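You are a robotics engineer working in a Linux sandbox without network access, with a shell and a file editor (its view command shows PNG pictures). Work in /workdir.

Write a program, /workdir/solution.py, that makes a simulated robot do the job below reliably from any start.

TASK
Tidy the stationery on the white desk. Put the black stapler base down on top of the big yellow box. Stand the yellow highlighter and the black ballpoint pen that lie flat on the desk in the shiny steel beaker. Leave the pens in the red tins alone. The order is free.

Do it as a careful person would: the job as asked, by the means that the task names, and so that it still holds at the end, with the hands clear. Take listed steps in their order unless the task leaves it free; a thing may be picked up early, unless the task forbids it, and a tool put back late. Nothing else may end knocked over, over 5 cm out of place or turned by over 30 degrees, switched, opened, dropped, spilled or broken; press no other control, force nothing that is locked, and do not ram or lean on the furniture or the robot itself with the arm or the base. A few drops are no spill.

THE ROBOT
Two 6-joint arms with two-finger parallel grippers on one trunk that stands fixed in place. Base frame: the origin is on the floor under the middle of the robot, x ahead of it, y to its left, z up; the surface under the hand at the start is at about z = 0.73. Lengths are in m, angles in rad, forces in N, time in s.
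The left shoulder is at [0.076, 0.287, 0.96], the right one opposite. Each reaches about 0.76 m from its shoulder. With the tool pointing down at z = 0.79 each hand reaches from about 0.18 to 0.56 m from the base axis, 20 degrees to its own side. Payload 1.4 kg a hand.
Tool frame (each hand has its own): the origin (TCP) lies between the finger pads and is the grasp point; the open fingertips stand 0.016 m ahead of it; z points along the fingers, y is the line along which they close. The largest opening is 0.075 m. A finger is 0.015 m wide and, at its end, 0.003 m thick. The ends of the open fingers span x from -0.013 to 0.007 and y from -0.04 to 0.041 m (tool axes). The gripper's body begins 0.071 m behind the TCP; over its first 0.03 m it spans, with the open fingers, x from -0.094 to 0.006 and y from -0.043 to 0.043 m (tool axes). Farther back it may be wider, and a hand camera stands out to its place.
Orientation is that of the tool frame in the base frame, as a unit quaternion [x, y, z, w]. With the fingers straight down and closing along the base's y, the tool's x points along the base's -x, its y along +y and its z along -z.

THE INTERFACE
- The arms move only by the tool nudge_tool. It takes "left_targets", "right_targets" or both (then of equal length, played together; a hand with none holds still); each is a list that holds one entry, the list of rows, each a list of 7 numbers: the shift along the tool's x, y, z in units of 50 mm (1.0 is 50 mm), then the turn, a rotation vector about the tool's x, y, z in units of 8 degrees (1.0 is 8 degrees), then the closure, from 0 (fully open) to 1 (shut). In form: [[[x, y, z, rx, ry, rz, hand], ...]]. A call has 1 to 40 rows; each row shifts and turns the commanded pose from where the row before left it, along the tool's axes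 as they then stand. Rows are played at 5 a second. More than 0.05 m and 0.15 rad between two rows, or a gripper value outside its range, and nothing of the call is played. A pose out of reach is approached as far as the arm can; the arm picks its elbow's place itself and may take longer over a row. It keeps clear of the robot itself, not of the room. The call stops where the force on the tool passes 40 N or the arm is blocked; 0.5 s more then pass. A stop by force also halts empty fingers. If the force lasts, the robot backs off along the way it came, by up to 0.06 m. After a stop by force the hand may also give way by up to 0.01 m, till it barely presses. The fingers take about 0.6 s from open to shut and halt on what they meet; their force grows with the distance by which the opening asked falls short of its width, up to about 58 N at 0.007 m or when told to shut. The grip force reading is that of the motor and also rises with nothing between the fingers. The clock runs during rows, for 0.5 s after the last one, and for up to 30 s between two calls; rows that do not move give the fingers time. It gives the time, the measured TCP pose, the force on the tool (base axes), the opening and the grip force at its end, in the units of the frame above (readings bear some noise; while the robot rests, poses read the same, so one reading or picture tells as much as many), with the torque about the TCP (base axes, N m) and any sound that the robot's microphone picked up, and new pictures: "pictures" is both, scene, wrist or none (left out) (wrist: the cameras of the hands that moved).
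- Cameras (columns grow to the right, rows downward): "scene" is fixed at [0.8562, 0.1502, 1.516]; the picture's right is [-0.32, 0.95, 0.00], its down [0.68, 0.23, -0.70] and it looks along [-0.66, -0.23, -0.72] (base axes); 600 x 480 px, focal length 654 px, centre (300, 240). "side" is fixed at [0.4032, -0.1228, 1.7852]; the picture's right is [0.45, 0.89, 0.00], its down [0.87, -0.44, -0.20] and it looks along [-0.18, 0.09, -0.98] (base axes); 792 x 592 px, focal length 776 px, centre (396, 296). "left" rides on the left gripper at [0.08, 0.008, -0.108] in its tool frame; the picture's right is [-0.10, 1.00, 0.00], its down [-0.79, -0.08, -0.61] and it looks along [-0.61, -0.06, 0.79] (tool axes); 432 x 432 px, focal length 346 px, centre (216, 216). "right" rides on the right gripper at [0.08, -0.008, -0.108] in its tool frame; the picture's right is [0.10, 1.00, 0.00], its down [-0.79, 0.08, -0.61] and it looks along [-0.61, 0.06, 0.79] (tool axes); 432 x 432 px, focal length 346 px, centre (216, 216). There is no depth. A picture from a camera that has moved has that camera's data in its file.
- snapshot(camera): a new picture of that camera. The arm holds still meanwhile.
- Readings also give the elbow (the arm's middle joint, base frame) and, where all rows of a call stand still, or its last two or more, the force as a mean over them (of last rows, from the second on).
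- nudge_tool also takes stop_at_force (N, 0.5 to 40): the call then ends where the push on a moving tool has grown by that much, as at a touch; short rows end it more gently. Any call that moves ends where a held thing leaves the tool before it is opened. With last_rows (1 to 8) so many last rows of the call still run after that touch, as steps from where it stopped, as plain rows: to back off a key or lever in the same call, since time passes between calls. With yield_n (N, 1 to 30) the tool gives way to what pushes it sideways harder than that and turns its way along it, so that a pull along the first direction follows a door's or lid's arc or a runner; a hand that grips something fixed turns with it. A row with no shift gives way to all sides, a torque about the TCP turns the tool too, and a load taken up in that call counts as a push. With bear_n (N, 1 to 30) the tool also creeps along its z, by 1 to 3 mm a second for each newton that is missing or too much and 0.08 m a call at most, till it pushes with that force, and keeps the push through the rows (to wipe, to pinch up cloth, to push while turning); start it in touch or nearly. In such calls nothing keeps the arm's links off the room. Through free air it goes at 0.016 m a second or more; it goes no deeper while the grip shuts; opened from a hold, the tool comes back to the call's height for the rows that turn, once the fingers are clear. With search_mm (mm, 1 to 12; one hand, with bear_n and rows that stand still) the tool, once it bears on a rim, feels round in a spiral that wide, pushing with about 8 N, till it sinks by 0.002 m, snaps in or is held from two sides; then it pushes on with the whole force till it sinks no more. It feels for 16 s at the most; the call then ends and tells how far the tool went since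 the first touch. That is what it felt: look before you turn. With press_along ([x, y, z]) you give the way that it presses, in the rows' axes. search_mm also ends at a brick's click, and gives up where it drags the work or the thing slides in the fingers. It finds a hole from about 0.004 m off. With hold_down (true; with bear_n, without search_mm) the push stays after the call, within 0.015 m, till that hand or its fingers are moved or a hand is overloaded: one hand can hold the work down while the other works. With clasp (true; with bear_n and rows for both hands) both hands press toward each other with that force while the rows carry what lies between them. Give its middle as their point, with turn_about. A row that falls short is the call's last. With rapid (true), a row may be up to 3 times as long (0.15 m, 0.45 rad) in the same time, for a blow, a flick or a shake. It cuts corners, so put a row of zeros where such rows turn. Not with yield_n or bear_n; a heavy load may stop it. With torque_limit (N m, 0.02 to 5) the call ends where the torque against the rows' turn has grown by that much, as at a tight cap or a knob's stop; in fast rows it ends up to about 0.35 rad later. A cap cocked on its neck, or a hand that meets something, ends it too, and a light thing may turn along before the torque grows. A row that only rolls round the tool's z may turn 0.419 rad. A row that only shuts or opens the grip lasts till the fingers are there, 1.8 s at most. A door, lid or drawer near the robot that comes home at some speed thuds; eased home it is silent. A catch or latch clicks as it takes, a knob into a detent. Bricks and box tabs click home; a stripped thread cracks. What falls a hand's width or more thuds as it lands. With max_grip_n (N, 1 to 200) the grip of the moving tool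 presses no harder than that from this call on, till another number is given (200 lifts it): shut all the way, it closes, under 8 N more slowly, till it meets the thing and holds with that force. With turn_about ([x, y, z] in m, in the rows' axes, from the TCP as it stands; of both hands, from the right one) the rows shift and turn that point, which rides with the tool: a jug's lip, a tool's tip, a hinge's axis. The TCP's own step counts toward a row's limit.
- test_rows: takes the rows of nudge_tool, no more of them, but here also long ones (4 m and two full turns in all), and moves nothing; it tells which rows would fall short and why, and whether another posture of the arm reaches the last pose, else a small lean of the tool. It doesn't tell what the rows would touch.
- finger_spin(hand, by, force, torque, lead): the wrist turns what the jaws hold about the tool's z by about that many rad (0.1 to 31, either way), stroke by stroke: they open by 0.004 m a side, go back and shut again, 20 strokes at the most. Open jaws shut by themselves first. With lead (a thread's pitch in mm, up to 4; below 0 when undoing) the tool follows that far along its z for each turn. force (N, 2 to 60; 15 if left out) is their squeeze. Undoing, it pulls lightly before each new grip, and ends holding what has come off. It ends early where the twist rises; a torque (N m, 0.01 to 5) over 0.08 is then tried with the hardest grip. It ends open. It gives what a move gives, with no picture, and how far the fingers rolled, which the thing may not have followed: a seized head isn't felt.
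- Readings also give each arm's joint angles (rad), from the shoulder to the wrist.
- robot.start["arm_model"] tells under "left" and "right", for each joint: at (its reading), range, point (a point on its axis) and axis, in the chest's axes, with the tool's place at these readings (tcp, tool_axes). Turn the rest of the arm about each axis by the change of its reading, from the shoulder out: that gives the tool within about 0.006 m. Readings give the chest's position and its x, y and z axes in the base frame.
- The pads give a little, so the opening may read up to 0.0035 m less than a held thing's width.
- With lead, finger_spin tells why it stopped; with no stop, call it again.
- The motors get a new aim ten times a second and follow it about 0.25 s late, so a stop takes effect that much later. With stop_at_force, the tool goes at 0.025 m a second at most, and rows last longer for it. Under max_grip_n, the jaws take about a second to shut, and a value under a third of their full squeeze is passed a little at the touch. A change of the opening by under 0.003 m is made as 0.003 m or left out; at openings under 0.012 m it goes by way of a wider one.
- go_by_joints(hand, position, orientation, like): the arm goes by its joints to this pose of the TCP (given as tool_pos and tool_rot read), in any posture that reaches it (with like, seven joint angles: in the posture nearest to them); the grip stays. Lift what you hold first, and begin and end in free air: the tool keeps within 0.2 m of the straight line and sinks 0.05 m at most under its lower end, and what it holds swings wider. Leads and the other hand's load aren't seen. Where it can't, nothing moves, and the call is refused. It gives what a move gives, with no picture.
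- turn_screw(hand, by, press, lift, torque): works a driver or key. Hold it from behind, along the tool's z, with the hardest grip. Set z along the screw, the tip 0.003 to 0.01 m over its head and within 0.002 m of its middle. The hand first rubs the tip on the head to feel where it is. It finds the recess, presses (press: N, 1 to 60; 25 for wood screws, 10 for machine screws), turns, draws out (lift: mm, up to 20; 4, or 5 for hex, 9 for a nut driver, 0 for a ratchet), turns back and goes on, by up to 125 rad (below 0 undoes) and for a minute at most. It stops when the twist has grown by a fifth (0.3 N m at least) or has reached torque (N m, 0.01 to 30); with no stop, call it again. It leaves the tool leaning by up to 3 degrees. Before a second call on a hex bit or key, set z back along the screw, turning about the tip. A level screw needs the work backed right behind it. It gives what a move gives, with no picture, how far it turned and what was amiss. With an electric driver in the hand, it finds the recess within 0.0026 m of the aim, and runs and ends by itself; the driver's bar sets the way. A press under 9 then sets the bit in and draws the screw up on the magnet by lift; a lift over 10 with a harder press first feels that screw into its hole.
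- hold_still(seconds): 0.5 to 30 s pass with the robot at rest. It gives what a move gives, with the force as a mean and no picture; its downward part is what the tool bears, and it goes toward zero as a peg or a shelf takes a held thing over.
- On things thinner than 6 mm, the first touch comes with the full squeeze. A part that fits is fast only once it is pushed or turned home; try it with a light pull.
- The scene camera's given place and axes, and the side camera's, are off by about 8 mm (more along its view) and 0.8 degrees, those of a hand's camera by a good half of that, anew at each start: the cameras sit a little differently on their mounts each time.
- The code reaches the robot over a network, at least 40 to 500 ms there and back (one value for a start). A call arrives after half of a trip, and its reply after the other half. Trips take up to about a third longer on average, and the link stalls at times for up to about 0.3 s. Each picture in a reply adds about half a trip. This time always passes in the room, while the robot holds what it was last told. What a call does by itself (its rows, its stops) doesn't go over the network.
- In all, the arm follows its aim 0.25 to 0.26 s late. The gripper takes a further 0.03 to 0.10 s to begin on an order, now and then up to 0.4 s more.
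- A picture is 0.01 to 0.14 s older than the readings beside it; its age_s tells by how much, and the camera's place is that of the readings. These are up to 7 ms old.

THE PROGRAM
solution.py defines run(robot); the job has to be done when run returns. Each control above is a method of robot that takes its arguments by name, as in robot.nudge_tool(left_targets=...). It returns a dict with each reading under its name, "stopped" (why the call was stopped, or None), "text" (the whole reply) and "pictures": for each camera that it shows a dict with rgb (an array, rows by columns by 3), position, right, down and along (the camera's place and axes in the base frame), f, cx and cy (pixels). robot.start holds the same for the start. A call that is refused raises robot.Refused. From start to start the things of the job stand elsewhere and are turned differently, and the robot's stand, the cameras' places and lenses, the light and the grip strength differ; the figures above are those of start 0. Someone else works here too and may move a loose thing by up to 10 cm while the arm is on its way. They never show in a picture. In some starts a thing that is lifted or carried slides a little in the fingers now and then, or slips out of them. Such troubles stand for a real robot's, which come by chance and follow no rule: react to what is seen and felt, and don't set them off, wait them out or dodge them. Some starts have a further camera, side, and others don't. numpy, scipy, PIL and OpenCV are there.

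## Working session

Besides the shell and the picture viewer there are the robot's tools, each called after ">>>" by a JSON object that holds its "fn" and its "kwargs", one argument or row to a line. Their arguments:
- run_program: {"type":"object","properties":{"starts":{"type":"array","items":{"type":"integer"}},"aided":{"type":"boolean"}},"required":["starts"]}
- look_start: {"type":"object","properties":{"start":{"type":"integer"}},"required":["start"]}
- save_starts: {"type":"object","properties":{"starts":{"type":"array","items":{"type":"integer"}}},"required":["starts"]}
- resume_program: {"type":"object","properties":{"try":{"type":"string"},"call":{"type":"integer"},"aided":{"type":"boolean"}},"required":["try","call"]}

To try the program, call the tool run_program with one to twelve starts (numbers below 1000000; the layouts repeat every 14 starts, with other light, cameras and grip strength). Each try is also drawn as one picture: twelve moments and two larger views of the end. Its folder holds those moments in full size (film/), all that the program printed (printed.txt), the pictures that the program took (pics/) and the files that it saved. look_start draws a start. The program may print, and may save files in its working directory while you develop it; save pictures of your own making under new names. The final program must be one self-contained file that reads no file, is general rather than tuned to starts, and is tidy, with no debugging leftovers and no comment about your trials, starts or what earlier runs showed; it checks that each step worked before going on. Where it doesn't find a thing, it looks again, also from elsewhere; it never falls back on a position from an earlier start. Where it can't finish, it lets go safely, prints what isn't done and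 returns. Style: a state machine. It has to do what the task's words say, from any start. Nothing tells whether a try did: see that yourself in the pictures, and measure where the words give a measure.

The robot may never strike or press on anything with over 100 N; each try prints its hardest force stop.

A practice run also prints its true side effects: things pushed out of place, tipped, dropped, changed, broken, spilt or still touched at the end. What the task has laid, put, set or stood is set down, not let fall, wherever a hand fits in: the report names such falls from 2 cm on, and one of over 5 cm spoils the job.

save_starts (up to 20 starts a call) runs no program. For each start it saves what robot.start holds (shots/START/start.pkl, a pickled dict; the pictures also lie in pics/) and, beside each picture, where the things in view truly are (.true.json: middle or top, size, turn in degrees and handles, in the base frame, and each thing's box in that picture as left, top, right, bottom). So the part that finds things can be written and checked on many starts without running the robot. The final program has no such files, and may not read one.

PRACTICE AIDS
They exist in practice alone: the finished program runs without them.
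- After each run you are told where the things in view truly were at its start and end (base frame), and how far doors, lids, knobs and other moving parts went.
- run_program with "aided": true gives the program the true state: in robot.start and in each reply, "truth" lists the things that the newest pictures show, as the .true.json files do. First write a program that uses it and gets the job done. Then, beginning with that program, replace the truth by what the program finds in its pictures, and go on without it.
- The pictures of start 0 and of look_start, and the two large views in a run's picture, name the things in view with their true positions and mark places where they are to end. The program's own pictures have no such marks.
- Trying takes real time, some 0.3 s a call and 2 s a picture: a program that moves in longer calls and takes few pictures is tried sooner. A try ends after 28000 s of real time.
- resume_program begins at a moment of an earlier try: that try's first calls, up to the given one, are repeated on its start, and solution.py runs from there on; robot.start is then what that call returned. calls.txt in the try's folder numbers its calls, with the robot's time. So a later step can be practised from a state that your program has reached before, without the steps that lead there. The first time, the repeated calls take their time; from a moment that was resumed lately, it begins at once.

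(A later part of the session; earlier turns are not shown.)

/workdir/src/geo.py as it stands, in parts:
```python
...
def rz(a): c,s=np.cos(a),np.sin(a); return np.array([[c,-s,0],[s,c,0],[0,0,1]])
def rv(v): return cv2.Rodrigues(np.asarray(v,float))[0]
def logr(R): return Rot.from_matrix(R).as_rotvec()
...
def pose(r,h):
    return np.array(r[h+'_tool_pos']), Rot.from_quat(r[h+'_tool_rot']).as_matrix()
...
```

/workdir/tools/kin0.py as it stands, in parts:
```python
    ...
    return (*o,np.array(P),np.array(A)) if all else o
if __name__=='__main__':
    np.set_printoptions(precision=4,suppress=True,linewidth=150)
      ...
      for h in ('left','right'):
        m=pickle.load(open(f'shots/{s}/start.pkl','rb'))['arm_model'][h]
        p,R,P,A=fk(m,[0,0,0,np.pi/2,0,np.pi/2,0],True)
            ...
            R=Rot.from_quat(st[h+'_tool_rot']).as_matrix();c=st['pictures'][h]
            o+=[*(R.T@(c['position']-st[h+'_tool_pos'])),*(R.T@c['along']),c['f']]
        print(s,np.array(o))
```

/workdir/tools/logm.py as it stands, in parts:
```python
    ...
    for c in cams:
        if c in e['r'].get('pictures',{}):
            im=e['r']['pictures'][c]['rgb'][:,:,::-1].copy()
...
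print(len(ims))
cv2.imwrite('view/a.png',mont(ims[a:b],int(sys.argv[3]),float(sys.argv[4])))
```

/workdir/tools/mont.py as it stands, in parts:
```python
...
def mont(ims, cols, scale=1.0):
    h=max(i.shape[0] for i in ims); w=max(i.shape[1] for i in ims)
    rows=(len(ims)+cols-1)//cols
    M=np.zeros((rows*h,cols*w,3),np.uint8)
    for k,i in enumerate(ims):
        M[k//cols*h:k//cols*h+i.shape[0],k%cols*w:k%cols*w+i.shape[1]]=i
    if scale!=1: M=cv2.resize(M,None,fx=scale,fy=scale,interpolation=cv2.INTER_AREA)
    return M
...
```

>>> {"fn": "run_program", "kwargs": {
  "starts": [4,6,9],
  "aided": true
}}

```text
start 4: the program ran to its end; ended at 105 s after 34 calls; force stops 0; side effects: none; picture: runs/003_start4/film.png
truly, at the start (base frame, m): stapler middle [0.321, 0.123, 0.746], turned 141.0 degrees; photo paper box middle [0.303, 0.31, 0.755], turned 107.0 degrees; highlighter middle [0.298, -0.256, 0.739], turned 166.0 degrees; steel beaker middle [0.414, -0.131, 0.785], turned -177.0 degrees; ballpoint pen middle [0.558, 0.281, 0.735], turned -19.0 degrees; computer mouse middle [0.54, -0.24, 0.749], turned -10.0 degrees; document folder middle [0.4, -0.498, 0.747], turned -88.0 degrees; document folder middle [0.4, -0.498, 0.74], turned -89.0 degrees; document folder middle [0.4, -0.498, 0.733], turned -91.0 degrees; sticky note pad middle [0.5, -0.5, 0.755], turned -65.0 degrees; stapler arm middle [0.32, 0.124, 0.771], turned to -0.0 degrees (shut 0.0, open 9.0); lid middle [0.68, -0.335, 0.833], turned -90.0 degrees; keyboard right key middle [0.542, -0.076, 0.743], slid to -0.0 (shut 0.0, open 0.003); glue bottle middle [0.68, -0.335, 0.784], turned -90.0 degrees; keyboard down key middle [0.563, -0.075, 0.743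], slid to -0.0 (shut 0.0, open 0.003); pencil middle [0.699, -0.378, 0.819], turned 94.0 degrees
truly, at the end (base frame, m): stapler middle [0.321, 0.123, 0.746], turned 141.0 degrees; photo paper box middle [0.303, 0.31, 0.755], turned 107.0 degrees; highlighter middle [0.298, -0.256, 0.739], turned 166.0 degrees; steel beaker middle [0.414, -0.131, 0.785], turned -177.0 degrees; ballpoint pen middle [0.558, 0.281, 0.735], turned -19.0 degrees; stapler arm middle [0.32, 0.124, 0.771], turned to -0.0 degrees (shut 0.0, open 9.0); document folder middle [0.4, -0.498, 0.747], turned -88.0 degrees; computer mouse middle [0.54, -0.24, 0.749], turned -10.0 degrees; document folder middle [0.4, -0.498, 0.74], turned -89.0 degrees; document folder middle [0.4, -0.498, 0.733], turned -91.0 degrees; sticky note pad middle [0.5, -0.5, 0.755], turned -65.0 degrees; keyboard ctrl key middle [0.533, 0.178, 0.743], slid to -0.0 (shut 0.0, open 0.003); lid middle [0.68, -0.335, 0.833], turned -90.0 degrees; keyboard fn key middle [0.534, 0.149, 0.743], slid to -0.0 (shut 0.0, open 0.003); keyboard shift key middle [0.555, 0.169, 0.743], slid to -0.0 (shut 0.0, open 0.003); keyboard caps key middle [0.576, 0.175, 0.743], slid to -0.0 (shut 0.0, open 0.003)
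truly, parts that move: stapler arm turns from 0 (shut) to 9 (open) degrees: -0 at the start, -0 to -0 on the way, -0 at the end; keyboard right key slides from 0 (shut) to 3 (open) mm: -0 at the start, -0 to -0 on the way, -0 at the end; keyboard down key slides from 0 (shut) to 3 (open) mm: -0 at the start, -0 to -0 on the way, -0 at the end; keyboard ctrl key slides from 0 (shut) to 3 (open) mm: -0 at the start, -0 to -0 on the way, -0 at the end; keyboard fn key slides from 0 (shut) to 3 (open) mm: -0 at the start, -0 to -0 on the way, -0 at the end; keyboard alt key slides from 0 (shut) to 3 (open) mm: -0 at the start, -0 to -0 on the way, -0 at the end; keyboard shift key slides from 0 (shut) to 3 (open) mm: -0 at the start, -0 to -0 on the way, -0 at the end; keyboard caps key slides from 0 (shut) to 3 (open) mm: -0 at the start, -0 to -0 on the way, -0 at the end
right go err [ 4.1 -0.7 -1.1] [-0.5 -0.2  0.1] [3.1, 1.1, 1.5] None []
left go err [-0.3 -0.6  2.8] [ 0.2 -0.1  0. ] [-0.5, -1.1, 0.6] None []
left go err [-0.   0.8  2.1] [-0.6 -0.3 -0.4] [-2.1, 1.0, 0.4] None []
left go err [2.  1.1 1.2] [ 0.3  0.3 -0.2] [3.1, -0.2, 1.6] None []
left go err [-1.1  0.3  0.1] [-0.5 -0.3  0.9] [-2.0, 3.0, -1.7] None []
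left go err [-2.4 -0.4  1. ] [ 0.4 -0.3  0.3] [-1.4, -0.6, 0.3] None []
left go err [-0.3 -0.   2.8] [ 0.2 -0.5  0.2] [-7.6, -3.3, -3.5] None []
left go err [0.1 1.1 0.8] [-0.6 -0.3 -0.2] [-2.9, 1.8, -0.8] None []
left go err [-0.6 -0.1  2.4] [ 0.5 -0.3  0.3] [-4.6, -0.8, -1.0] None []
left go err [ 2.8 -0.5  0.3] [-0.1 -0.1 -0.1] [3.4, -0.6, 1.0] None []
left go err [-0.7  0.7  0.9] [-0.3 -0.1  0. ] [-3.0, 4.1, -0.6] None []
left go err [-2.2 -1.4  1.7] [ 0.3 -0.2  0.3] [-2.6, -1.8, -1.7] None []
left go err [-0.9 -0.5 -3.3] [-0.2  0.3 -0. ] [0.9, 1.4, -1.9] None []
left go err [-0.2  0.8  3.4] [-0.6 -0.2 -0.3] [0.7, 0.1, 1.8] None []
left go err [ 0.5 -0.4  3. ] [-0.5 -0.1 -0.4] [-0.1, 1.1, 0.1] None []
left go err [-1.7  0.9  1.4] [ 0.  -0.3 -0.5] [-7.0, 2.0, -2.1] None []
left go err [-0.1  0.3 -1.1] [ 0.5  0.1 -0.6] [3.3, -1.6, 0.8] None []
left go err [-0.2 -1.8  0.6] [-0.2  0.1  0.1] [1.0, -0.3, 0.8] None []
right go err [-3.9 -3.1 -0.7] [-0.2  0.4 -0.6] [-4.8, -1.1, -1.8] None []
right go err [ 1.8  0.7 -0.4] [-0.5  0.3  0.4] [3.9, -1.2, 2.5] None []
right go err [2.6 0.3 1.7] [ 0.1 -0.5 -0.1] [1.4, -1.5, 1.6] None []
right go err [-3.1  0.1 -0.3] [-0.4 -0.2 -0.1] [-3.4, 1.6, -0.8] None []
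right go err [-0.8 -2.5  2.5] [-0.  -0.6  0.3] [-6.5, -0.3, -1.7] None []
right go err [ 0.5 -1.4 -5.1] [0.  0.3 0.4] [4.4, 0.0, 1.0] None []
right go err [ 0.5  0.4 -2.4] [ 0.1  0.4 -0.5] [-2.7, -1.1, -1.8] None []
right go err [ 0.7 -0.8  0.2] [-0.2 -0.1 -0.1] [6.3, 0.4, 1.8] None []
right go err [-0.8 -1.9 -0. ] [-0.3  0.2  0.1] [0.6, -2.0, -1.5] None []
right go err [-0.5 -1.4  2.2] [ 0.5 -0.4 -0.4] [-2.7, -1.9, -1.4] None []
right go err [-0.3  3.1 -3.2] [0.1 0.5 0.4] [2.4, 5.5, 3.1] None []
right go err [-2.3  0.3  0.7] [-0.1 -0.4 -0.2] [-0.1, -0.3, -1.6] None []
right go err [ 0.   0.3 -0. ] [-0.7  0.6  0.4] [3.7, 1.2, 1.1] None []
right go err [-2.6  2.   1.6] [ 0.4 -0.4 -0.2] [-11.4, 0.8, -5.9] None []
right go err [ 0.6 -1.6  7.1] [ 0.3 -0.9 -0.1] [2.3, 0.5, 2.5] None []
right go err [2.8 0.4 1.3] [-0.1 -0.5 -0.3] [2.1, 0.7, 1.0] None []

start 6: the program ran to its end; ended at 95 s after 34 calls; force stops 0; side effects: none; picture: runs/003_start6/film.png
truly, at the start (base frame, m): stapler middle [0.291, -0.051, 0.746], turned 77.0 degrees; photo paper box middle [0.321, 0.302, 0.755], turned 75.0 degrees; highlighter middle [0.318, -0.304, 0.739], turned -172.0 degrees; steel beaker middle [0.448, -0.052, 0.785], turned 31.0 degrees; ballpoint pen middle [0.571, 0.235, 0.735], turned 137.0 degrees; stapler arm middle [0.291, -0.05, 0.771], turned to -0.0 degrees (shut 0.0, open 9.0); keyboard ctrl key middle [0.534, 0.128, 0.743], slid to -0.0 (shut 0.0, open 0.003); keyboard fn key middle [0.535, 0.099, 0.743], slid to -0.0 (shut 0.0, open 0.003); keyboard alt key middle [0.536, 0.07, 0.743], slid to -0.0 (shut 0.0, open 0.003); keyboard left key middle [0.541, -0.088, 0.743], slid to -0.0 (shut 0.0, open 0.003); keyboard right key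 middle [0.542, -0.126, 0.743], slid to -0.0 (shut 0.0, open 0.003); keyboard space key middle [0.538, -0.006, 0.743], slid to -0.0 (shut 0.0, open 0.003); keyboard shift key middle [0.555, 0.119, 0.743], slid to -0.0 (shut 0.0, open 0.003); keyboard y key middle [0.556, 0.085, 0.743], slid to -0.0 (shut 0.0, open 0.003); keyboard x key middle [0.557, 0.066, 0.743], slid to -0.0 (shut 0.0, open 0.003); keyboard c key middle [0.557, 0.047, 0.743], slid to -0.0 (shut 0.0, open 0.003)
truly, at the end (base frame, m): stapler middle [0.291, -0.051, 0.746], turned 77.0 degrees; photo paper box middle [0.321, 0.302, 0.755], turned 75.0 degrees; highlighter middle [0.318, -0.304, 0.739], turned -172.0 degrees; steel beaker middle [0.448, -0.052, 0.785], turned 31.0 degrees; ballpoint pen middle [0.571, 0.235, 0.735], turned 137.0 degrees; stapler arm middle [0.291, -0.05, 0.771], turned to -0.0 degrees (shut 0.0, open 9.0); keyboard space key middle [0.538, -0.006, 0.743], slid to -0.0 (shut 0.0, open 0.003); keyboard alt key middle [0.536, 0.07, 0.743], slid to -0.0 (shut 0.0, open 0.003); keyboard left key middle [0.541, -0.088, 0.743], slid to -0.0 (shut 0.0, open 0.003); keyboard fn key middle [0.535, 0.099, 0.743], slid to -0.0 (shut 0.0, open 0.003); keyboard n key middle [0.559, -0.01, 0.743], slid to -0.0 (shut 0.0, open 0.003); keyboard b key middle [0.559, 0.009, 0.743], slid to -0.0 (shut 0.0, open 0.003); keyboard m key middle [0.56, -0.03, 0.743], slid to -0.0 (shut 0.0, open 0.003); keyboard v key middle [0.558, 0.028, 0.743], slid to -0.0 (shut 0.0, open 0.003); keyboard c key middle [0.557, 0.047, 0.743], slid to -0.0 (shut 0.0, open 0.003); keyboard dot key middle [0.561, -0.054, 0.743], slid to -0.0 (shut 0.0, open 0.003)
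truly, parts that move: stapler arm turns from 0 (shut) to 9 (open) degrees: -0 at the start, -0 to -0 on the way, -0 at the end; keyboard ctrl key slides from 0 (shut) to 3 (open) mm: -0 at the start, -0 to -0 on the way, -0 at the end; keyboard fn key slides from 0 (shut) to 3 (open) mm: -0 at the start, -0 to -0 on the way, -0 at the end; keyboard alt key slides from 0 (shut) to 3 (open) mm: -0 at the start, -0 to -0 on the way, -0 at the end; keyboard left key slides from 0 (shut) to 3 (open) mm: -0 at the start, -0 to -0 on the way, -0 at the end; keyboard right key slides from 0 (shut) to 3 (open) mm: -0 at the start, -0 to -0 on the way, -0 at the end; keyboard space key slides from 0 (shut) to 3 (open) mm: -0 at the start, -0 to -0 on the way, -0 at the end; keyboard shift key slides from 0 (shut) to 3 (open) mm: -0 at the start, -0 to -0 on the way, -0 at the end
right go err [0.2 1.4 1.4] [-0.2  0.   0.1] [0.7, 0.7, 1.6] None []
left go err [-1.3  0.1  4.5] [ 0.4 -0.3  0.2] [-1.0, -0.9, 0.3] None []
left go err [-0.4 -0.1  1.8] [-0.3 -0.2 -0.2] [-4.5, 3.1, 0.0] None []
left go err [ 0.   0.8 -0.5] [0.3 0.5 0.1] [3.3, -0.6, 2.1] None []
left go err [-1.2 -0.1  1.1] [-0.5 -0.1  0.7] [-2.2, 3.2, -2.8] None []
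left go err [-1.7  1.4  1.7] [ 0.1 -0.4  0.2] [-8.6, 1.3, -2.1] None []
left go err [-0.4  1.2  5. ] [ 0.6 -0.7  0. ] [-0.8, -0.9, 0.2] None []
left go err [-0.8  1.3  1.7] [-0.3 -0.  -0.1] [-2.7, 2.1, -0.9] None []
left go err [-0.2  0.6  1.7] [ 0.3 -0.6  0.1] [-4.4, -0.5, -0.4] None []
left go err [ 0.5 -0.4  0.4] [-0.1  0.3  0.3] [2.9, -0.2, 1.9] None []
left go err [-0.8  2.6  1. ] [-0.4 -0.   0.2] [-5.0, 6.7, -1.5] None []
left go err [-1.5  1.3 -0.5] [0.5 0.2 0.4] [-3.7, -1.5, -2.3] None []
left go err [-0.  -0.2  0.4] [-0.2 -0.5  0.3] [-1.5, 0.2, -0.7] None []
left go err [ 0.4 -1.5 -0.3] [-0.2  0.5  0.4] [-0.4, 0.8, -0.9] None []
left go err [-1.6  0.9  4.1] [-0.2  0.1 -0.1] [0.7, 0.6, 0.9] None []
left go err [-0.3 -0.   3.8] [-0.2  0.2  0. ] [-0.4, 0.7, 1.5] None []
left go err [-1.   1.2  1.8] [-0.4  0.3 -0.3] [-0.6, 3.3, -1.1] None []
left go err [-0.2  0.4  1.2] [ 0.2  0.  -0.1] [1.3, -0.1, -0.3] None []
right go err [-0.9 -2.1  2.1] [-0.  -0.4 -0.7] [-5.2, -0.9, -1.5] None []
right go err [ 1.  -0.1 -2.8] [-0.   0.5  0.2] [-2.2, -1.7, -1.8] None []
right go err [ 0.2 -0.5 -3. ] [-0.2  0.8 -0.3] [3.5, 2.3, 0.0] None []
right go err [4.2 1.1 1. ] [-0.1 -0.6  0.2] [-0.4, -0.4, -1.5] None []
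right go err [-1.8  0.2 -0.1] [ 0.2 -0.1 -0.4] [-4.2, -1.9, -2.0] None []
right go err [ 0.7 -1.7 -1.4] [-0.4  0.5  0.1] [3.2, 0.0, 1.1] None []
right go err [-0.1  0.   0.8] [-0.3 -0.4 -0.2] [-3.9, 1.7, -1.7] None []
right go err [0.7 3.  0.3] [0.3 0.4 0.4] [4.2, -0.1, 1.0] None []
right go err [-0.1 -2.   1.1] [ 0.5 -0.1  0.5] [-2.8, -3.8, -1.5] None []
right go err [-1.5  1.   1.5] [-0.1  0.1  0.1] [-4.0, 1.4, -1.5] None []
right go err [-1.2 -2.2  2.2] [ 0.7 -0.3  0.6] [-3.0, -2.4, -1.2] None []
right go err [-0.3 -1.9 -1. ] [-0.4  0.4 -0.3] [3.8, -0.2, 0.7] None []
right go err [-0.1 -2.3  2.5] [ 0.3 -0.1 -0.3] [-0.3, -1.9, 1.7] None []
right go err [-1.5 -4.8 -0. ] [-0.6  0.2  0.2] [-2.2, -2.1, -2.1] None []
right go err [-3.5  1.3  3.2] [ 0.4 -0.2  0.6] [-5.2, -1.2, -1.7] None []
right go err [2.2 2.3 6.3] [ 0.9 -0.1  0.6] [-0.5, -1.7, 0.7] None []

start 9: the program ran to its end; ended at 92 s after 34 calls; force stops 0; side effects: none; picture: runs/003_start9/film.png
truly, at the start (base frame, m): stapler middle [0.433, 0.023, 0.746], turned -94.0 degrees; photo paper box middle [0.351, 0.195, 0.755], turned 176.0 degrees; highlighter middle [0.407, -0.29, 0.739], turned 44.0 degrees; steel beaker middle [0.427, -0.158, 0.785], turned -28.0 degrees; ballpoint pen middle [0.562, 0.228, 0.735], turned 20.0 degrees; stapler arm middle [0.433, 0.022, 0.771], turned to -0.0 degrees (shut 0.0, open 9.0); keyboard ctrl key middle [0.584, 0.128, 0.743], slid to -0.0 (shut 0.0, open 0.003); keyboard fn key middle [0.585, 0.099, 0.743], slid to -0.0 (shut 0.0, open 0.003); keyboard alt key middle [0.586, 0.07, 0.743], slid to -0.0 (shut 0.0, open 0.003); keyboard shift key middle [0.605, 0.119, 0.743], slid to -0.0 (shut 0.0, open 0.003); keyboard y key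 middle [0.606, 0.085, 0.743], slid to -0.0 (shut 0.0, open 0.003)
truly, at the end (base frame, m): stapler middle [0.433, 0.023, 0.746], turned -94.0 degrees; photo paper box middle [0.351, 0.195, 0.755], turned 176.0 degrees; highlighter middle [0.407, -0.29, 0.739], turned 44.0 degrees; steel beaker middle [0.427, -0.158, 0.785], turned -28.0 degrees; ballpoint pen middle [0.562, 0.228, 0.735], turned 20.0 degrees; computer mouse middle [0.59, -0.29, 0.749], turned -10.0 degrees; keyboard right key middle [0.592, -0.126, 0.743], slid to -0.0 (shut 0.0, open 0.003); keyboard down key middle [0.613, -0.126, 0.743], slid to -0.0 (shut 0.0, open 0.003); keyboard left key middle [0.591, -0.088, 0.743], slid to -0.0 (shut 0.0, open 0.003); keyboard up key middle [0.612, -0.087, 0.743], slid to -0.0 (shut 0.0, open 0.003); enter key middle [0.645, -0.124, 0.743], slid to -0.0 (shut 0.0, open 0.003); keyboard del key middle [0.633, -0.086, 0.743], slid to -0.0 (shut 0.0, open 0.003); keyboard dot key middle [0.611, -0.054, 0.743], slid to -0.0 (shut 0.0, open 0.003); keyboard end key middle [0.654, -0.091, 0.743], slid to -0.0 (shut 0.0, open 0.003); keyboard back key middle [0.676, -0.123, 0.743], slid to -0.0 (shut 0.0, open 0.003); keyboard l key middle [0.632, -0.058, 0.743], slid to -0.0 (shut 0.0, open 0.003)
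truly, parts that move: stapler arm turns from 0 (shut) to 9 (open) degrees: -0 at the start, -0 to -0 on the way, -0 at the end; keyboard ctrl key slides from 0 (shut) to 3 (open) mm: -0 at the start, -0 to -0 on the way, -0 at the end; keyboard fn key slides from 0 (shut) to 3 (open) mm: -0 at the start, -0 to -0 on the way, -0 at the end; keyboard alt key slides from 0 (shut) to 3 (open) mm: -0 at the start, -0 to -0 on the way, -0 at the end; keyboard shift key slides from 0 (shut) to 3 (open) mm: -0 at the start, -0 to -0 on the way, -0 at the end; keyboard y key slides from 0 (shut) to 3 (open) mm: -0 at the start, -0 to -0 on the way, -0 at the end; keyboard right key slides from 0 (shut) to 3 (open) mm: -0 at the start, -0 to -0 on the way, -0 at the end; keyboard down key slides from 0 (shut) to 3 (open) mm: -0 at the start, -0 to -0 on the way, -0 at the end
right go err [ 0.2 -1.3  2.7] [-0.4 -0.3 -0.4] [-0.6, 0.1, 1.6] None []
left go err [-1.7  3.1  2. ] [ 0.4 -0.4  0.2] [-4.4, 0.9, -1.2] None []
left go err [-1.7  2.4 -0. ] [ 0.2  0.5 -0.2] [3.1, 0.1, 1.1] None []
left go err [-2.6  1.3 -0.4] [-0.5 -0.2  0.4] [-2.7, 2.1, -1.3] None []
left go err [-1.3 -0.4  1.4] [ 0.3 -0.4 -0.1] [-4.5, 0.2, -1.6] None []
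left go err [ 1.1  2.8 -2.1] [0.3 0.7 0.7] [5.5, 0.0, -0.7] None []
left go err [-1.8  0.1  4.5] [ 0.5 -0.1  0.5] [-4.6, -1.3, -2.4] None []
left go err [-1.2  0.6  3.6] [-0.5 -0.2 -0.3] [0.3, 0.6, 1.1] None []
left go err [-0.8  0.4 -6.7] [ 0.8  0.8 -0.7] [-0.1, 0.2, -0.8] None []
left go err [-1.4 -0.8 -1.6] [0.5 0.4 0. ] [3.7, -0.2, 1.6] None []
left go err [-0.4  2.2  4.5] [-0.3 -0.3 -0.4] [1.0, 0.8, 2.1] None []
left go err [-0.5  1.9 -1.9] [-0.1  0.5  0.4] [1.8, -0.3, -0.9] None []
left go err [0.1 0.3 4.7] [ 0.2 -0.1 -0. ] [0.8, -0.7, 0.6] None []
left go err [-0.5 -1.8  0.8] [-0.2 -0.1 -0.1] [-3.9, 0.5, -1.3] None []
left go err [-0.9 -2.2 -2.4] [ 0.2  0.5 -0.8] [0.8, 0.0, -0.8] None []
left go err [-1.  -0.6 -1.5] [ 0.5  0.5 -0.7] [3.6, 0.0, 1.2] None []
left go err [-2.4  0.3 -5.2] [ 0.1  1.3 -0.3] [-0.8, 0.4, -2.4] None []
left go err [ 2.5 -2.3 -0.7] [-0.   0.2 -0.8] [2.4, -0.2, -0.1] None []
right go err [-1.2 -1.1  2.3] [ 0.2  0.1 -0.3] [0.0, -1.4, -0.6] None []
right go err [-2.8 -1.5  0.5] [-0.4  0.1 -0.2] [-3.5, 1.0, -1.9] None []
right go err [-0.7 -3.1  2.1] [ 0.2 -0.6  0.3] [-7.8, -1.4, -1.6] None []
right go err [-1.2 -0.3 -1. ] [-0.3  0.5 -0.1] [2.5, -0.9, 1.6] None []
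right go err [1.7 0.6 1.1] [ 0.3 -0.3  0.4] [-5.2, -1.6, -0.5] None []
right go err [ 2.   0.8 -2.1] [-0.1  0.5 -0.6] [4.5, 1.4, 2.1] None []
right go err [ 0.2  1.7 -1.4] [0.2 0.7 0.4] [3.7, 0.7, 1.0] None []
right go err [-1.8  2.2 -1. ] [ 0.1  0.1 -0.2] [-3.5, 0.6, -1.6] None []
right go err [ 0.7 -3.1  0.1] [0.2 0.5 0.1] [-0.2, -1.9, -0.7] None []
right go err [-1.9 -0.3  1.3] [-0.2 -0.2 -0.3] [-3.2, 0.5, -2.8] None []
right go err [ 0.6 -0.1 -0.7] [0.3 0.3 0.1] [1.3, -1.4, 2.1] None []
right go err [ 0.5 -1.6  1. ] [ 0.4  0.1 -0. ] [-5.4, -5.7, -3.7] None []
right go err [-0.3  0.9 -0.1] [-0.2  0.4 -0.6] [1.1, 0.8, 1.3] None []
right go err [-0.4 -0.6  0.3] [-0.  -0.1 -0.4] [-4.6, 0.9, -1.1] None []
right go err [-2.2 -1.6  0.5] [ 0.4 -0.3 -0.2] [-7.4, -0.6, -4.2] None []
right go err [-1.4 -2.1  1.8] [ 0.3 -0.4  0.1] [0.6, 0.4, 0.3] None []
```

```bash
cd /workdir && cat > tools/calib.py <<'E'
import sys,pickle,json,glob; sys.path.insert(0,'src'); sys.path.insert(0,'tools')
from geo import *
from scipy.optimize import least_squares
from scipy.ndimage import map_coordinates
np.set_printoptions(precision=2,suppress=True,linewidth=170)
class Cam:
    def __init__(s,p=None):
        if p is None: return
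        s.c=np.array(p['position'],float);u,_,v=np.linalg.svd(np.array([p['right'],p['down'],p['along']]).T);s.R=u@v
        s.f=p['f'];s.k=np.array([p['cx'],p['cy']])-0.5;s.rgb=p['rgb']
    def moved(s,x):
        o=Cam();o.__dict__.update(s.__dict__);o.c=s.c+x[:3];o.R=rv(x[3:6])@s.R;return o
    def proj(s,P):
        Q=(np.asarray(P)-s.c)@s.R;return Q[...,:2]/Q[...,2:]*s.f+s.k
    def onz(s,uv,z):
        d=np.concatenate([(uv-s.k)/s.f,np.ones(uv.shape[:-1]+(1,))],-1)@s.R.T
        return s.c+d*((z-s.c[2])/d[...,2:])
def boxpts(t):
    s=np.array(t['size'])/2
    P=np.array([[a,b,c] for a in(-1,1) for b in(-1,1) for c in(-1,1)])*s
    return P@rz(np.radians(t['yaw'])).T+t['centre']
KEY0={'ctrl':(.534,.128),'fn':(.535,.099),'alt':(.536,.07),'right':(.542,-.126),'left':(.541,-.088),'space':(.538,-.006),'down':(.563,-.126)}
def offset(things):
    for t in things:
        n=t['name'].split()
        if n[0]=='keyboard' and n[1] in KEY0: return np.round((np.array(t['centre'][:2])-KEY0[n[1]])/0.05)*0.05
RES=0.0005;X0,Y0=0.51,-0.17
GX,GY=np.meshgrid(X0+RES*np.arange(300),Y0+RES*np.arange(660),indexing='ij')
def ortho(cam,off):
    uv=cam.proj(np.stack([GX+off[0],GY+off[1],GX*0+0.745],-1)).astype(np.float32)
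    return cv2.remap(cam.rgb.mean(2).astype(np.float32),uv[...,0],uv[...,1],cv2.INTER_CUBIC,borderValue=0)
if __name__=='__main__':
    from mont import mont
    out=[]
    for s in range(20):
        st=pickle.load(open(f'shots/{s}/start.pkl','rb'));T=json.load(open(f'shots/{s}/pics/000_side.true.json'))['things']
        cam=Cam(st['pictures']['side']);off=offset(T)
        keys=[t for t in T if t['name'].endswith('key') and 'box' in t]
        if len(keys)<5: continue
        def res(x):
            c=cam.moved(x);r=[]
            for t in T:
                if 'box' not in t: continue
                b=np.array(t['box'])-0.5
                if t in keys: r+=list(c.proj(np.array(t['centre'])+[0,0,0.001])-(b[:2]+b[2:])/2)
                if t['name']=='photo paper box':
                    u=c.proj(boxpts(t));r+=list(np.r_[u.min(0),u.max(0)]-b)
                if t['name'] in('highlighter','ballpoint pen'): r+=list(0.5*(c.proj(np.array(t['centre']))-(b[:2]+b[2:])/2))
            return np.r_[r,x[:3]/0.008*.3,x[3:]/0.014*.3]
        o=least_squares(res,np.zeros(6),loss='soft_l1',f_scale=.5,x_scale=0.01)
        print(s,off,len(keys),o.x[:3]*1e3,np.degrees(o.x[3:]),np.median(np.abs(o.fun)).round(2))
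        im=ortho(cam.moved(o.x),off);out.append((s,im))
    pickle.dump(out,open('view/orthos.pkl','wb'))
    cv2.imwrite('view/a.png',mont([cv2.putText(cv2.cvtColor(np.clip(i,0,255).astype(np.uint8),8),str(s),(5,20),0,.7,(0,255,0),2) for s,i in out],4,0.5))
E
python3 tools/calib.py
```

```text
0 [0. 0.] 10 [ -1.31 -10.42  -0.85] [ 0.35 -0.25  0.63] 0.22
1 [0.05 0.  ] 10 [7.42 0.93 2.23] [0.84 0.24 0.07] 0.18
3 [0.05 0.  ] 5 [  3.87 -20.24  -0.51] [0.7  0.08 0.22] 0.15
6 [0. 0.] 10 [ 5.75 -9.22  4.73] [ 0.52  0.47 -0.25] 0.19
9 [0.05 0.  ] 5 [10.81 -1.5   6.34] [ 0.25 -0.04 -0.03] 0.28
10 [0.05 0.  ] 10 [-2.33  3.58  9.62] [ 0.14  0.19 -0.02] 0.21
11 [0. 0.] 5 [ 1.36 -6.06  4.34] [-0.11  0.61 -0.26] 0.2
12 [0. 0.] 6 [ 2.21 -7.83 -4.32] [ 0.13 -0.09 -0.02] 0.14
13 [0.05 0.  ] 5 [-5.38 -2.85  0.12] [0.24 0.04 0.32] 0.13
14 [-0.  0.] 5 [  9.79 -18.25  11.41] [ 0.73 -0.03 -0.01] 0.42
15 [0.05 0.  ] 5 [  1.65 -12.45   5.8 ] [ 0.42 -0.14  0.23] 0.25
```

View /workdir/view/a.png

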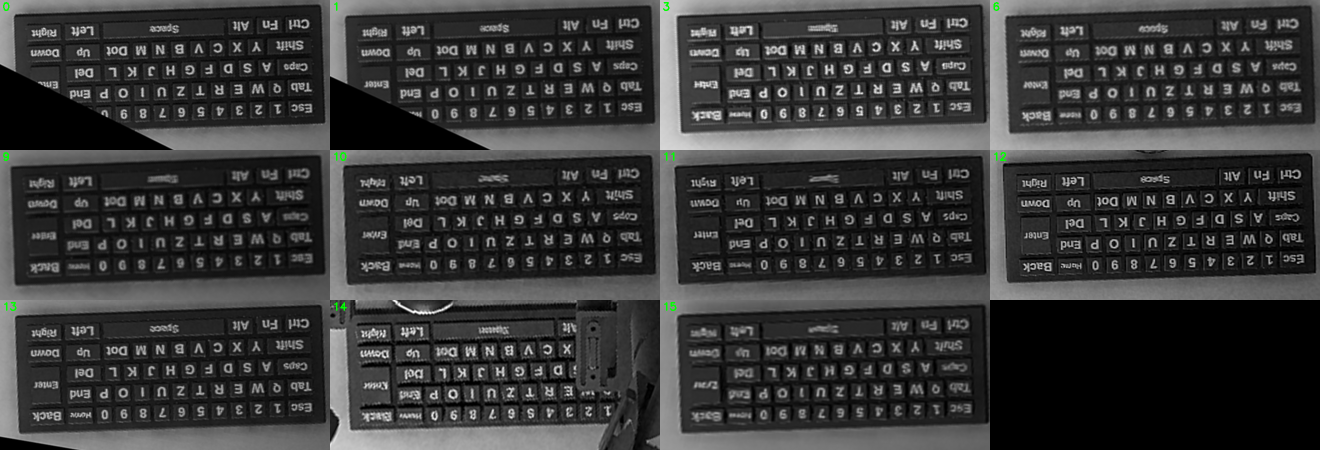

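```bash
cd /workdir && cat > tools/pnp.py <<'E'
from calib import *
O=dict(pickle.load(open('view/orthos.pkl','rb')))
REF=np.median([O[s]/O[s][60:240,150:600].mean() for s in (1,3,6,10,11,13)],0).astype(np.float32)
def bp(im): return cv2.GaussianBlur(im,(0,0),2)-cv2.GaussianBlur(im,(0,0),12)
RB=bp(REF)
def keymatch(cam,off,search,half):
    pad=search
    gx,gy=np.meshgrid(X0+RES*np.arange(-pad,300+pad),Y0+RES*np.arange(-pad,660+pad),indexing='ij')
    P=np.stack([gx+off[0],gy+off[1],gx*0+0.745],-1)
    uv=cam.proj(P).astype(np.float32);uv[((P-cam.c)@cam.R)[...,2]<0.02]=-50
    im=bp(cv2.remap(cam.rgb.mean(2).astype(np.float32),uv[...,0],uv[...,1],cv2.INTER_CUBIC,borderValue=20))
    A=[];B=[]
    for i in range(70,240,40):
        for j in range(70,620,40):
            t=RB[i-half:i+half,j-half:j+half];w=im[i-half:i+half+2*pad,j-half:j+half+2*pad]
            m=cv2.matchTemplate(w,t,cv2.TM_CCOEFF_NORMED);_,v,_,(b,a)=cv2.minMaxLoc(m)
            if v>0.62 and 0<a<2*pad and 0<b<2*pad and w[a:a+2*half,b:b+2*half].std()>2:
                da=.5*(m[a-1,b]-m[a+1,b])/(m[a-1,b]+m[a+1,b]-2*v);db=.5*(m[a,b-1]-m[a,b+1])/(m[a,b-1]+m[a,b+1]-2*v)
                p=np.array([X0+RES*(i-.5)+off[0],Y0+RES*(j-.5)+off[1],.745])
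                A.append(p);B.append(cam.proj(p+[RES*(a+da-pad),RES*(b+db-pad),0]))
    return np.array(A).reshape(-1,3),np.array(B).reshape(-1,2)
def boxedges(cam,t,search):
    P=boxpts(t)
    if (((P-cam.c)@cam.R)[:,2]<0.02).any(): return np.zeros((0,3)),np.zeros((0,2)),np.zeros(0)
    u=cam.proj(P);idx=cv2.convexHull(u.astype(np.float32),returnPoints=False)[:,0]
    f=cam.rgb.astype(np.float32);Y=cv2.GaussianBlur((f[...,0]+f[...,1])/2-f[...,2],(0,0),.7);G=f.mean(2)
    A=[];N=[];D=[];k=np.arange(-search,search+1)
    for a,b in zip(idx,np.roll(idx,-1)):
        e=u[b]-u[a];n=np.array([e[1],-e[0]])/np.linalg.norm(e)
        if n@(u[a]-u.mean(0))<0:n=-n
        for w in np.linspace(.1,.9,14):
            X=P[a]+(P[b]-P[a])*w;c=cam.proj(X)
            if c.min()<3 or c.max()>428: continue
            pts=c+k[:,None]*n;y=map_coordinates(Y,pts.T[::-1],order=1,mode='nearest');g=y[:-2]-y[2:]
            i=g.argmax()
            if g[i]<18 or i in(0,len(g)-1) or y[min(i+4,len(y)-1)]>15: continue
            if map_coordinates(G,(c+(k[i+1]+3)*n)[::-1,None],order=1,mode='nearest')[0]<70: continue
            d=k[i+1]+.5*(g[i-1]-g[i+1])/(g[i-1]+g[i+1]-2*g[i])
            A.append(X);N.append(n);D.append(n@c+d)
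    return np.array(A).reshape(-1,3),np.array(N).reshape(-1,2),np.array(D)
def solve(pic,box,off,tcp):
    cam=Cam(pic);x=np.zeros(6)
    for search,half,es,fs in((110,45,35,3),(40,36,12,1),(10,24,5,.5)):
        c=cam.moved(x);A,B=keymatch(c,off,search,half);E,N,D=boxedges(c,box,es)
        def res(x):
            c=cam.moved(x)
            return np.r_[(c.proj(A)-B).ravel(),(c.proj(E)*N).sum(1)-D,x[:3]/0.03*.5,x[3:]/0.1*.5]
        o=least_squares(res,x,loss='soft_l1',f_scale=fs,x_scale=0.01)
        o=least_squares(res,o.x,loss='cauchy',f_scale=fs,x_scale=0.01);x=o.x
    sd=np.sqrt(np.diag(np.linalg.inv(o.jac.T@o.jac)))*.5
    return x,sd,len(A),len(E),np.median(np.abs(o.fun))
if __name__=='__main__':
    for run in sys.argv[1:]:
        L=pickle.load(open(run+'/log.pkl','rb'));T=L[0]['r']['truth'];off=offset(T);box=[t for t in T if 'box' in t['name']][0]
        out=[]
        for i,e in enumerate(L):
            for h in SIDE:
                r=e['r']
                if h not in r.get('pictures',{}): continue
                p,R=pose(r,h);x,sd,na,ne,m=solve(r['pictures'][h],box,off,p)
                c=Cam(r['pictures'][h]).c;dt=c+x[:3]+rv(x[3:])@(p-c)-p
                out.append(dict(i=i,h=h,x=x,sd=sd,na=na,ne=ne,m=m,q=q6(r[h+'_joint angles']),F=r[h+'_ft_force'],M=r[h+'_moment'],pic={k:v for k,v in r['pictures'][h].items() if k!='rgb'},p=p,R=R,cmd=(e.get('p'),e.get('R'))))
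                if run==sys.argv[1]: print(i,h[0],na,ne,m.round(2),'tcp',(dt*1e3).round(0),'rot base',np.degrees(x[3:]).round(1),'tool',np.degrees(R.T@x[3:]).round(1),'sd',(sd[:3].max()*1e3).round(1),np.degrees(sd[3:].max()).round(1))
        pickle.dump(out,open(run+'/pnp.pkl','wb'))
E
time python3 tools/pnp.py runs/003_start6 runs/003_start4 runs/003_start9 runs/002_start0
```

```text
0 l 42 40 0.11 tcp [ 5. -2. -3.] rot base [ 2.2 -0.1 -1.9] tool [-2.2 -0.   1.9] sd 3.0 0.3
0 r 35 0 0.16 tcp [-2. 10. -9.] rot base [ 2.  -4.2 -5.9] tool [-2.  -4.2  6. ] sd 5.5 0.5
2 l 48 38 0.11 tcp [-1. -1. -2.] rot base [ 2.1  0.3 -1.8] tool [1.2 1.5 2. ] sd 1.2 0.2
3 l 2 56 0.13 tcp [ 1. -2.  1.] rot base [ 3.  -0.  -2.1] tool [0.2 2.9 2.3] sd 1.6 0.3
4 l 31 31 0.09 tcp [ 3. -1.  0.] rot base [ 2.6  0.6 -1.4] tool [-2.1  1.1  1.9] sd 3.3 0.3
5 l 43 25 0.14 tcp [0. 0. 1.] rot base [ 2.5  0.3 -1.7] tool [-0.7  2.1  2.1] sd 1.7 0.3
6 l 47 37 0.11 tcp [-2. -3. -2.] rot base [ 1.9  0.3 -2. ] tool [-0.2  1.9  1.9] sd 1.3 0.2
7 l 54 40 0.13 tcp [-2. -3. -5.] rot base [ 1.8  0.6 -1.8] tool [1.5 1.3 1.8] sd 1.2 0.1
8 l 63 27 0.11 tcp [ 1. -1. -1.] rot base [ 2.2  0.5 -1.8] tool [-1.4  1.4  2.1] sd 1.9 0.2
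9 l 58 25 0.11 tcp [ 1. -3.  0.] rot base [ 1.6  0.2 -2.5] tool [-0.8  2.1  2. ] sd 1.1 0.2
10 l 19 44 0.09 tcp [ 3. -1.  2.] rot base [ 2.3  1.2 -1.6] tool [-1.9  1.3  1.9] sd 1.2 0.2
11 l 12 37 0.15 tcp [ 5. -4.  1.] rot base [ 2.4  1.  -1.5] tool [-2.1  0.3  2.1] sd 1.1 0.2
12 l 59 24 0.09 tcp [-1. -4. -2.] rot base [ 1.9  0.7 -1.9] tool [-0.4  2.1  1.7] sd 1.2 0.1
13 l 34 28 0.14 tcp [ 4. -2.  1.] rot base [ 1.6  0.7 -2.1] tool [-2.1  0.7  1.7] sd 1.6 0.3
14 l 34 47 0.13 tcp [ 1. -2.  2.] rot base [ 1.8  1.3 -1.7] tool [-1.7  1.6  1.7] sd 1.0 0.2
15 l 29 41 0.08 tcp [ 4. -2.  1.] rot base [ 2.5  0.5 -1.5] tool [-2.2  0.7  1.8] sd 2.9 0.3
16 l 18 46 0.09 tcp [ 4. -3.  2.] rot base [ 2.7  1.  -1.3] tool [-2.2  0.2  2.2] sd 1.3 0.2
17 l 21 66 0.09 tcp [ 9. -7. -1.] rot base [ 2.8 -0.  -1. ] tool [-0.8 -2.   2. ] sd 0.9 0.1
19 r 56 7 0.09 tcp [-4.  3. -2.] rot base [ 0.6 -3.1 -6.1] tool [3.8 0.8 5.7] sd 1.8 0.3
20 r 59 0 0.1 tcp [ 1.  7. -3.] rot base [ 2.6 -4.  -6. ] tool [-0.3 -4.3  6.3] sd 1.8 0.3
21 r 63 0 0.1 tcp [-2.  8. -1.] rot base [ 3.  -3.7 -6. ] tool [ 3.2 -2.2  6.6] sd 1.5 0.2
22 r 40 0 0.11 tcp [-1.  4.  6.] rot base [ 2.1 -2.  -5.4] tool [ 2.8 -2.7  4.7] sd 3.2 0.4
23 r 66 0 0.09 tcp [-5.  2.  2.] rot base [ 1.  -2.7 -6.1] tool [3.9 1.2 5.4] sd 2.4 0.3
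24 r 61 0 0.11 tcp [-2.  5.  0.] rot base [ 1.3 -2.5 -6. ] tool [ 3.2 -2.6  5.1] sd 2.5 0.3
25 r 16 14 0.25 tcp [-21. -20. 197.] rot base [-16.   -0.4  -1.1] tool [ 1.8 15.9 -1.1] sd 13.2 1.2
26 r 50 0 0.1 tcp [-1. -1. -0.] rot base [-0.3 -1.6 -5.3] tool [ 3.5 -0.2  4.3] sd 3.5 0.4
27 r 42 0 0.1 tcp [2. 6. 0.] rot base [ 3.5 -3.1 -5.8] tool [-4.2 -1.4  6. ] sd 2.2 0.3
28 r 12 0 0.15 tcp [ 2.  1. -0.] rot base [-0.3 -0.9 -5.5] tool [ 2.6 -0.3  4.9] sd 15.9 1.6
29 r 37 0 0.12 tcp [-2. 10. -7.] rot base [ 2.1 -4.4 -6.1] tool [ 1.3 -3.8  6.7] sd 2.6 0.4
30 r 41 0 0.14 tcp [-3.  0.  1.] rot base [-0.3 -1.  -5.3] tool [ 2.8 -2.2  4.2] sd 4.6 0.4
31 r 46 0 0.13 tcp [-2.  7.  3.] rot base [ 3.  -2.9 -5.8] tool [ 3.1 -2.7  5.9] sd 2.9 0.4
32 r 39 0 0.1 tcp [2. 5. 1.] rot base [ 3.1 -2.7 -5.6] tool [-1.3 -4.2  5.5] sd 2.9 0.4
33 r 63 0 0.09 tcp [ 0.  5. -6.] rot base [ 1.4 -4.  -5.8] tool [-2.1 -4.1  5.5] sd 2.0 0.3
34 r 2 0 0.21 tcp [-19.  -2.  10.] rot base [ 5.4 -0.3 -3.4] tool [-3.2  1.2  5.4] sd 29.6 3.7
real	0m40.716s
user	0m38.790s
sys	0m1.798s
```

```bash
cd /workdir && cat > tools/fitarm.py <<'E'
from calib import *
def model(h,e,th,mode):
    q=e['q'];p,R,P,A=fk(h,q,True)
    dq=th[:6].copy()
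    if 'g' in mode:
        com=[(P[1]+P[2])/2,(P[2]+P[3])/2,P[4],p-R@[0.044,0,0.09]];ms=[1.,0.8,0.4,0.6];first=[1,2,3,5]
        tau=np.array([sum(np.cross(c-P[j],[0,0,-9.8*m])@A[j] for c,m,f in zip(com,ms,first) if f>=j) for j in range(6)])
        dq=dq+th[12:18]*tau
    if 'b' in mode:
        qc=ik(h,*e['cmd']) if e['cmd'][0] is not None and e['i']>0 else q
        dq=dq+th[24:30]*np.tanh((qc-q)/0.002)
    p2,R2=fk(h,q+dq)
    if 't' in mode:
        p2=p2+R2@th[18:21];R2=R2@rv(th[21:24])
    cam=Cam(dict(e['pic'],rgb=None))
    c=p2+R2@(R.T@(cam.c-p)+th[6:9]);Rc=R2@rv(th[9:12])@R.T@cam.R
    return np.r_[c-cam.c,logr(Rc@cam.R.T)]
for run in sys.argv[1:]:
    D=pickle.load(open(run+'/pnp.pkl','rb'))
    for h in SIDE:
        E=[e for e in D if e['h']==h and e['sd'][:3].max()<0.005 and e['m']<0.2]
        if len(E)<6: continue
        for mode in ('','g','gb'):
            def raw(th):
                o=[]
                for e in E:
                    d=model(h,e,th,mode)-e['x'];c=e['pic']['position'];t=e['p']+e['R'][:,2]*0.12
                    o.append(np.r_[d[:3]+np.cross(d[3:],t-c),d[3:]])
                return np.array(o)
            pr=np.r_[[.1]*6,[.004]*3,[.008]*3,[.02]*6,[.01]*6,[.01]*6]
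            o=least_squares(lambda th:np.r_[(raw(th)/[.001,.001,.0015,.004,.004,.004]).ravel(),th/pr],np.zeros(30),loss='soft_l1',x_scale=0.01)
            r=raw(o.x);th=o.x
            print(run[-8:],h[0],len(E),mode.ljust(2),'rms',(r[:,:3].std(0)*1e3).round(1),np.degrees(r[:,3:].std(0)).round(2),'dq',np.degrees(th[:6]).round(1),'cam',(th[6:9]*1e3).round(1),np.degrees(th[9:12]).round(1),*(['g',np.degrees(th[13:18]).round(2)] if 'g' in mode else []),*(['b',np.degrees(th[24:30]).round(2)] if 'b' in mode else []))
E
python3 tools/fitarm.py runs/003_start6 runs/003_start4 runs/003_start9 runs/002_start0
```

```text
3_start6 l 17    rms [1.5 1.2 1.2] [0.27 0.27 0.22] dq [ 0.7  1.3 -2.   1.8  1.5 -1.1] cam [-1.7 -4.4  2.5] [-0.3  0.3  0.1]
3_start6 l 17 g  rms [1.  0.9 1.2] [0.3  0.18 0.23] dq [ 0.6  1.4 -2.8  1.7  1.5 -1.2] cam [-1.6 -4.8  2.3] [-0.3  0.3  0.1] g [-0.01  0.24  1.09 -0.59  0.  ]
3_start6 l 17 gb rms [0.9 1.  1.1] [0.3  0.18 0.17] dq [ 0.7  1.5 -3.   1.6  1.5 -1.2] cam [-1.2 -4.9  1.7] [-0.3  0.3  0.1] g [-0.02  0.3   0.7  -0.38  0.  ] b [-0.17  0.01 -0.04 -0.11  0.02  0.05]
3_start6 r 13    rms [1.9 1.6 5.7] [0.21 0.2  0.17] dq [ 0.8 -3.   3.9 -4.8  1.2  6.6] cam [ 0.1 -0.4 -0.1] [-0.  -0.1  0. ]
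3_start6 r 13 g  rms [1.6 1.4 3.3] [0.32 0.3  0.18] dq [ 1.  -4.4  5.1 -5.   1.4  6.9] cam [ 0.1 -1.   0.3] [-0.2 -0.2  0.1] g [ 0.29 -0.29  0.52  0.94  0.  ]
3_start6 r 13 gb rms [1.4 1.4 3.3] [0.32 0.31 0.18] dq [ 1.  -4.5  4.4 -5.   1.6  6.9] cam [ 0.1 -0.8  0.8] [-0.3 -0.2  0. ] g [ 0.3  -0.12  0.71  0.18  0.  ] b [ 0.03 -0.09 -0.17 -0.03 -0.15 -0.1 ]
3_start4 l 17    rms [1.2 1.4 4.4] [0.2  0.28 0.2 ] dq [-0.3 -2.   3.6 -4.7 -1.5  1.3] cam [  8.   -1.3 -19.6] [-0.2 -0.3  0. ]
3_start4 l 17 g  rms [1.  1.3 2.6] [0.13 0.37 0.22] dq [-0.4 -3.3  6.1 -3.7 -1.6  1.2] cam [  7.9  -1.8 -15.1] [-0.4 -0.3  0. ] g [ 0.25 -1.01  2.37  2.44  0.  ]
3_start4 l 17 gb rms [1.  1.3 2.6] [0.15 0.36 0.17] dq [-0.4 -3.1  6.  -3.9 -1.7  1.2] cam [  7.9  -1.9 -16. ] [-0.4 -0.3  0. ] g [ 0.25 -0.97  2.56  2.06  0.  ] b [-0.07 -0.03 -0.03  0.04 -0.07  0.09]
3_start4 r 15    rms [2.  1.4 2.5] [0.12 0.26 0.16] dq [-0.3 -0.2  0.9 -0.9 -0.9 -0.9] cam [-1.9  4.3 11.2] [ 0.2 -0.4 -0.1]
3_start4 r 15 g  rms [2.  1.4 2. ] [0.13 0.27 0.16] dq [-0.3 -0.7  3.9 -1.1 -0.9 -0.9] cam [-2.   3.9 11.5] [ 0.1 -0.3 -0.1] g [ 0.06 -0.78  0.76  0.42  0.  ]
3_start4 r 15 gb rms [1.8 1.2 2.1] [0.13 0.28 0.12] dq [-0.2 -0.7  4.3 -1.3 -1.  -0.8] cam [-1.8  3.8 10.7] [ 0.2 -0.3 -0.1] g [ 0.06 -0.87  0.71  0.71 -0.  ] b [-0.16  0.01  0.02  0.03  0.03 -0.06]
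3_start9 l 13    rms [2.2 3.7 2.7] [0.16 0.15 0.22] dq [-0.7  3.8 -5.5  6.6  0.3 -0.5] cam [ 7.2  1.1 -1.2] [ 0.2 -0.1 -0. ]
3_start9 l 13 g  rms [1.7 2.8 2. ] [0.23 0.17 0.21] dq [-0.7  4.9 -7.2  6.4  0.5 -0.5] cam [ 7.3  0.8 -0.9] [ 0.3 -0.1 -0. ] g [-0.21  0.47  0.94 -2.51 -0.  ]
3_start9 l 13 gb rms [1.9 2.3 1.9] [0.22 0.17 0.17] dq [-0.7  4.9 -7.6  6.5  0.5 -0.5] cam [ 8.1  0.7 -0.9] [ 0.3 -0.1 -0. ] g [-0.2   0.53  0.78 -2.38 -0.  ] b [-0.17 -0.    0.05 -0.06  0.02 -0.06]
3_start9 r 15    rms [1.2 0.9 1.5] [0.14 0.09 0.17] dq [ 0.4  0.8 -0.4  1.2  1.5 -1.4] cam [-2.5 -1.6  5. ] [-0.1 -0.1  0. ]
3_start9 r 15 g  rms [1.  0.8 1.4] [0.11 0.11 0.17] dq [ 0.5  0.9 -2.1  1.4  1.6 -1.4] cam [-2.2 -1.6  6.1] [-0.2 -0.1  0. ] g [-0.01  0.4   0.48 -0.36  0.  ]
3_start9 r 15 gb rms [0.9 0.7 1.4] [0.12 0.12 0.17] dq [ 0.5  0.9 -2.1  1.4  1.6 -1.4] cam [-2.1 -1.6  6.2] [-0.2 -0.1  0. ] g [-0.01  0.38  0.47 -0.22  0.  ] b [-0.06  0.04  0.04  0.01  0.03 -0.05]
2_start0 l 11    rms [0.6 1.2 1.4] [0.28 0.25 0.16] dq [ 0.2 -0.8  1.4 -2.2 -0.4 -0. ] cam [-1.6  0.4 -1.6] [ 0.1  0.6 -0. ]
2_start0 l 11 g  rms [0.7 1.1 0.8] [0.28 0.28 0.16] dq [ 0.1 -1.4  1.4 -2.1 -0.5 -0. ] cam [-1.7  0.3 -1.4] [ 0.1  0.6 -0. ] g [ 0.12 -0.    0.4  -0.37  0.  ]Traceback (most recent call last):
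  File "/workdir/tools/fitarm.py", line 31, in <module>
    o=least_squares(lambda th:np.r_[(raw(th)/[.001,.001,.0015,.004,.004,.004]).ravel(),th/pr],np.zeros(30),loss='soft_l1',x_scale=0.01)
    return func(*args, **kwargs)
    vector_fun = VectorFunction(
        fun_wrapped,
    ...<6 lines>...
        workers=workers
    )
    self._update_fun()
    ~~~~~~~~~~~~~~~~^^
    self.f = self.fun_wrapped(xp_copy(self.x))
             ~~~~~~~~~~~~~~~~^^^^^^^^^^^^^^^^^
    return np.atleast_1d(self.fun(x))
                         ~~~~~~~~^^^
    return self.f(x, *self.args, **self.kwargs)
           ~~~~~~^^^^^^^^^^^^^^^^^^^^^^^^^^^^^^
  File "/workdir/tools/fitarm.py", line 31, in <lambda>
    o=least_squares(lambda th:np.r_[(raw(th)/[.001,.001,.0015,.004,.004,.004]).ravel(),th/pr],np.zeros(30),loss='soft_l1',x_scale=0.01)
                                     ~~~^^^^
  File "/workdir/tools/fitarm.py", line 27, in raw
    d=model(h,e,th,mode)-e['x'];c=e['pic']['position'];t=e['p']+e['R'][:,2]*0.12
      ~~~~~^^^^^^^^^^^^^
  File "/workdir/tools/fitarm.py", line 11, in model
    dq=dq+th[24:30]*np.tanh((qc-q)/0.002)
                             ~~^~
TypeError: unsupported operand type(s) for -: 'NoneType' and 'float'
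```

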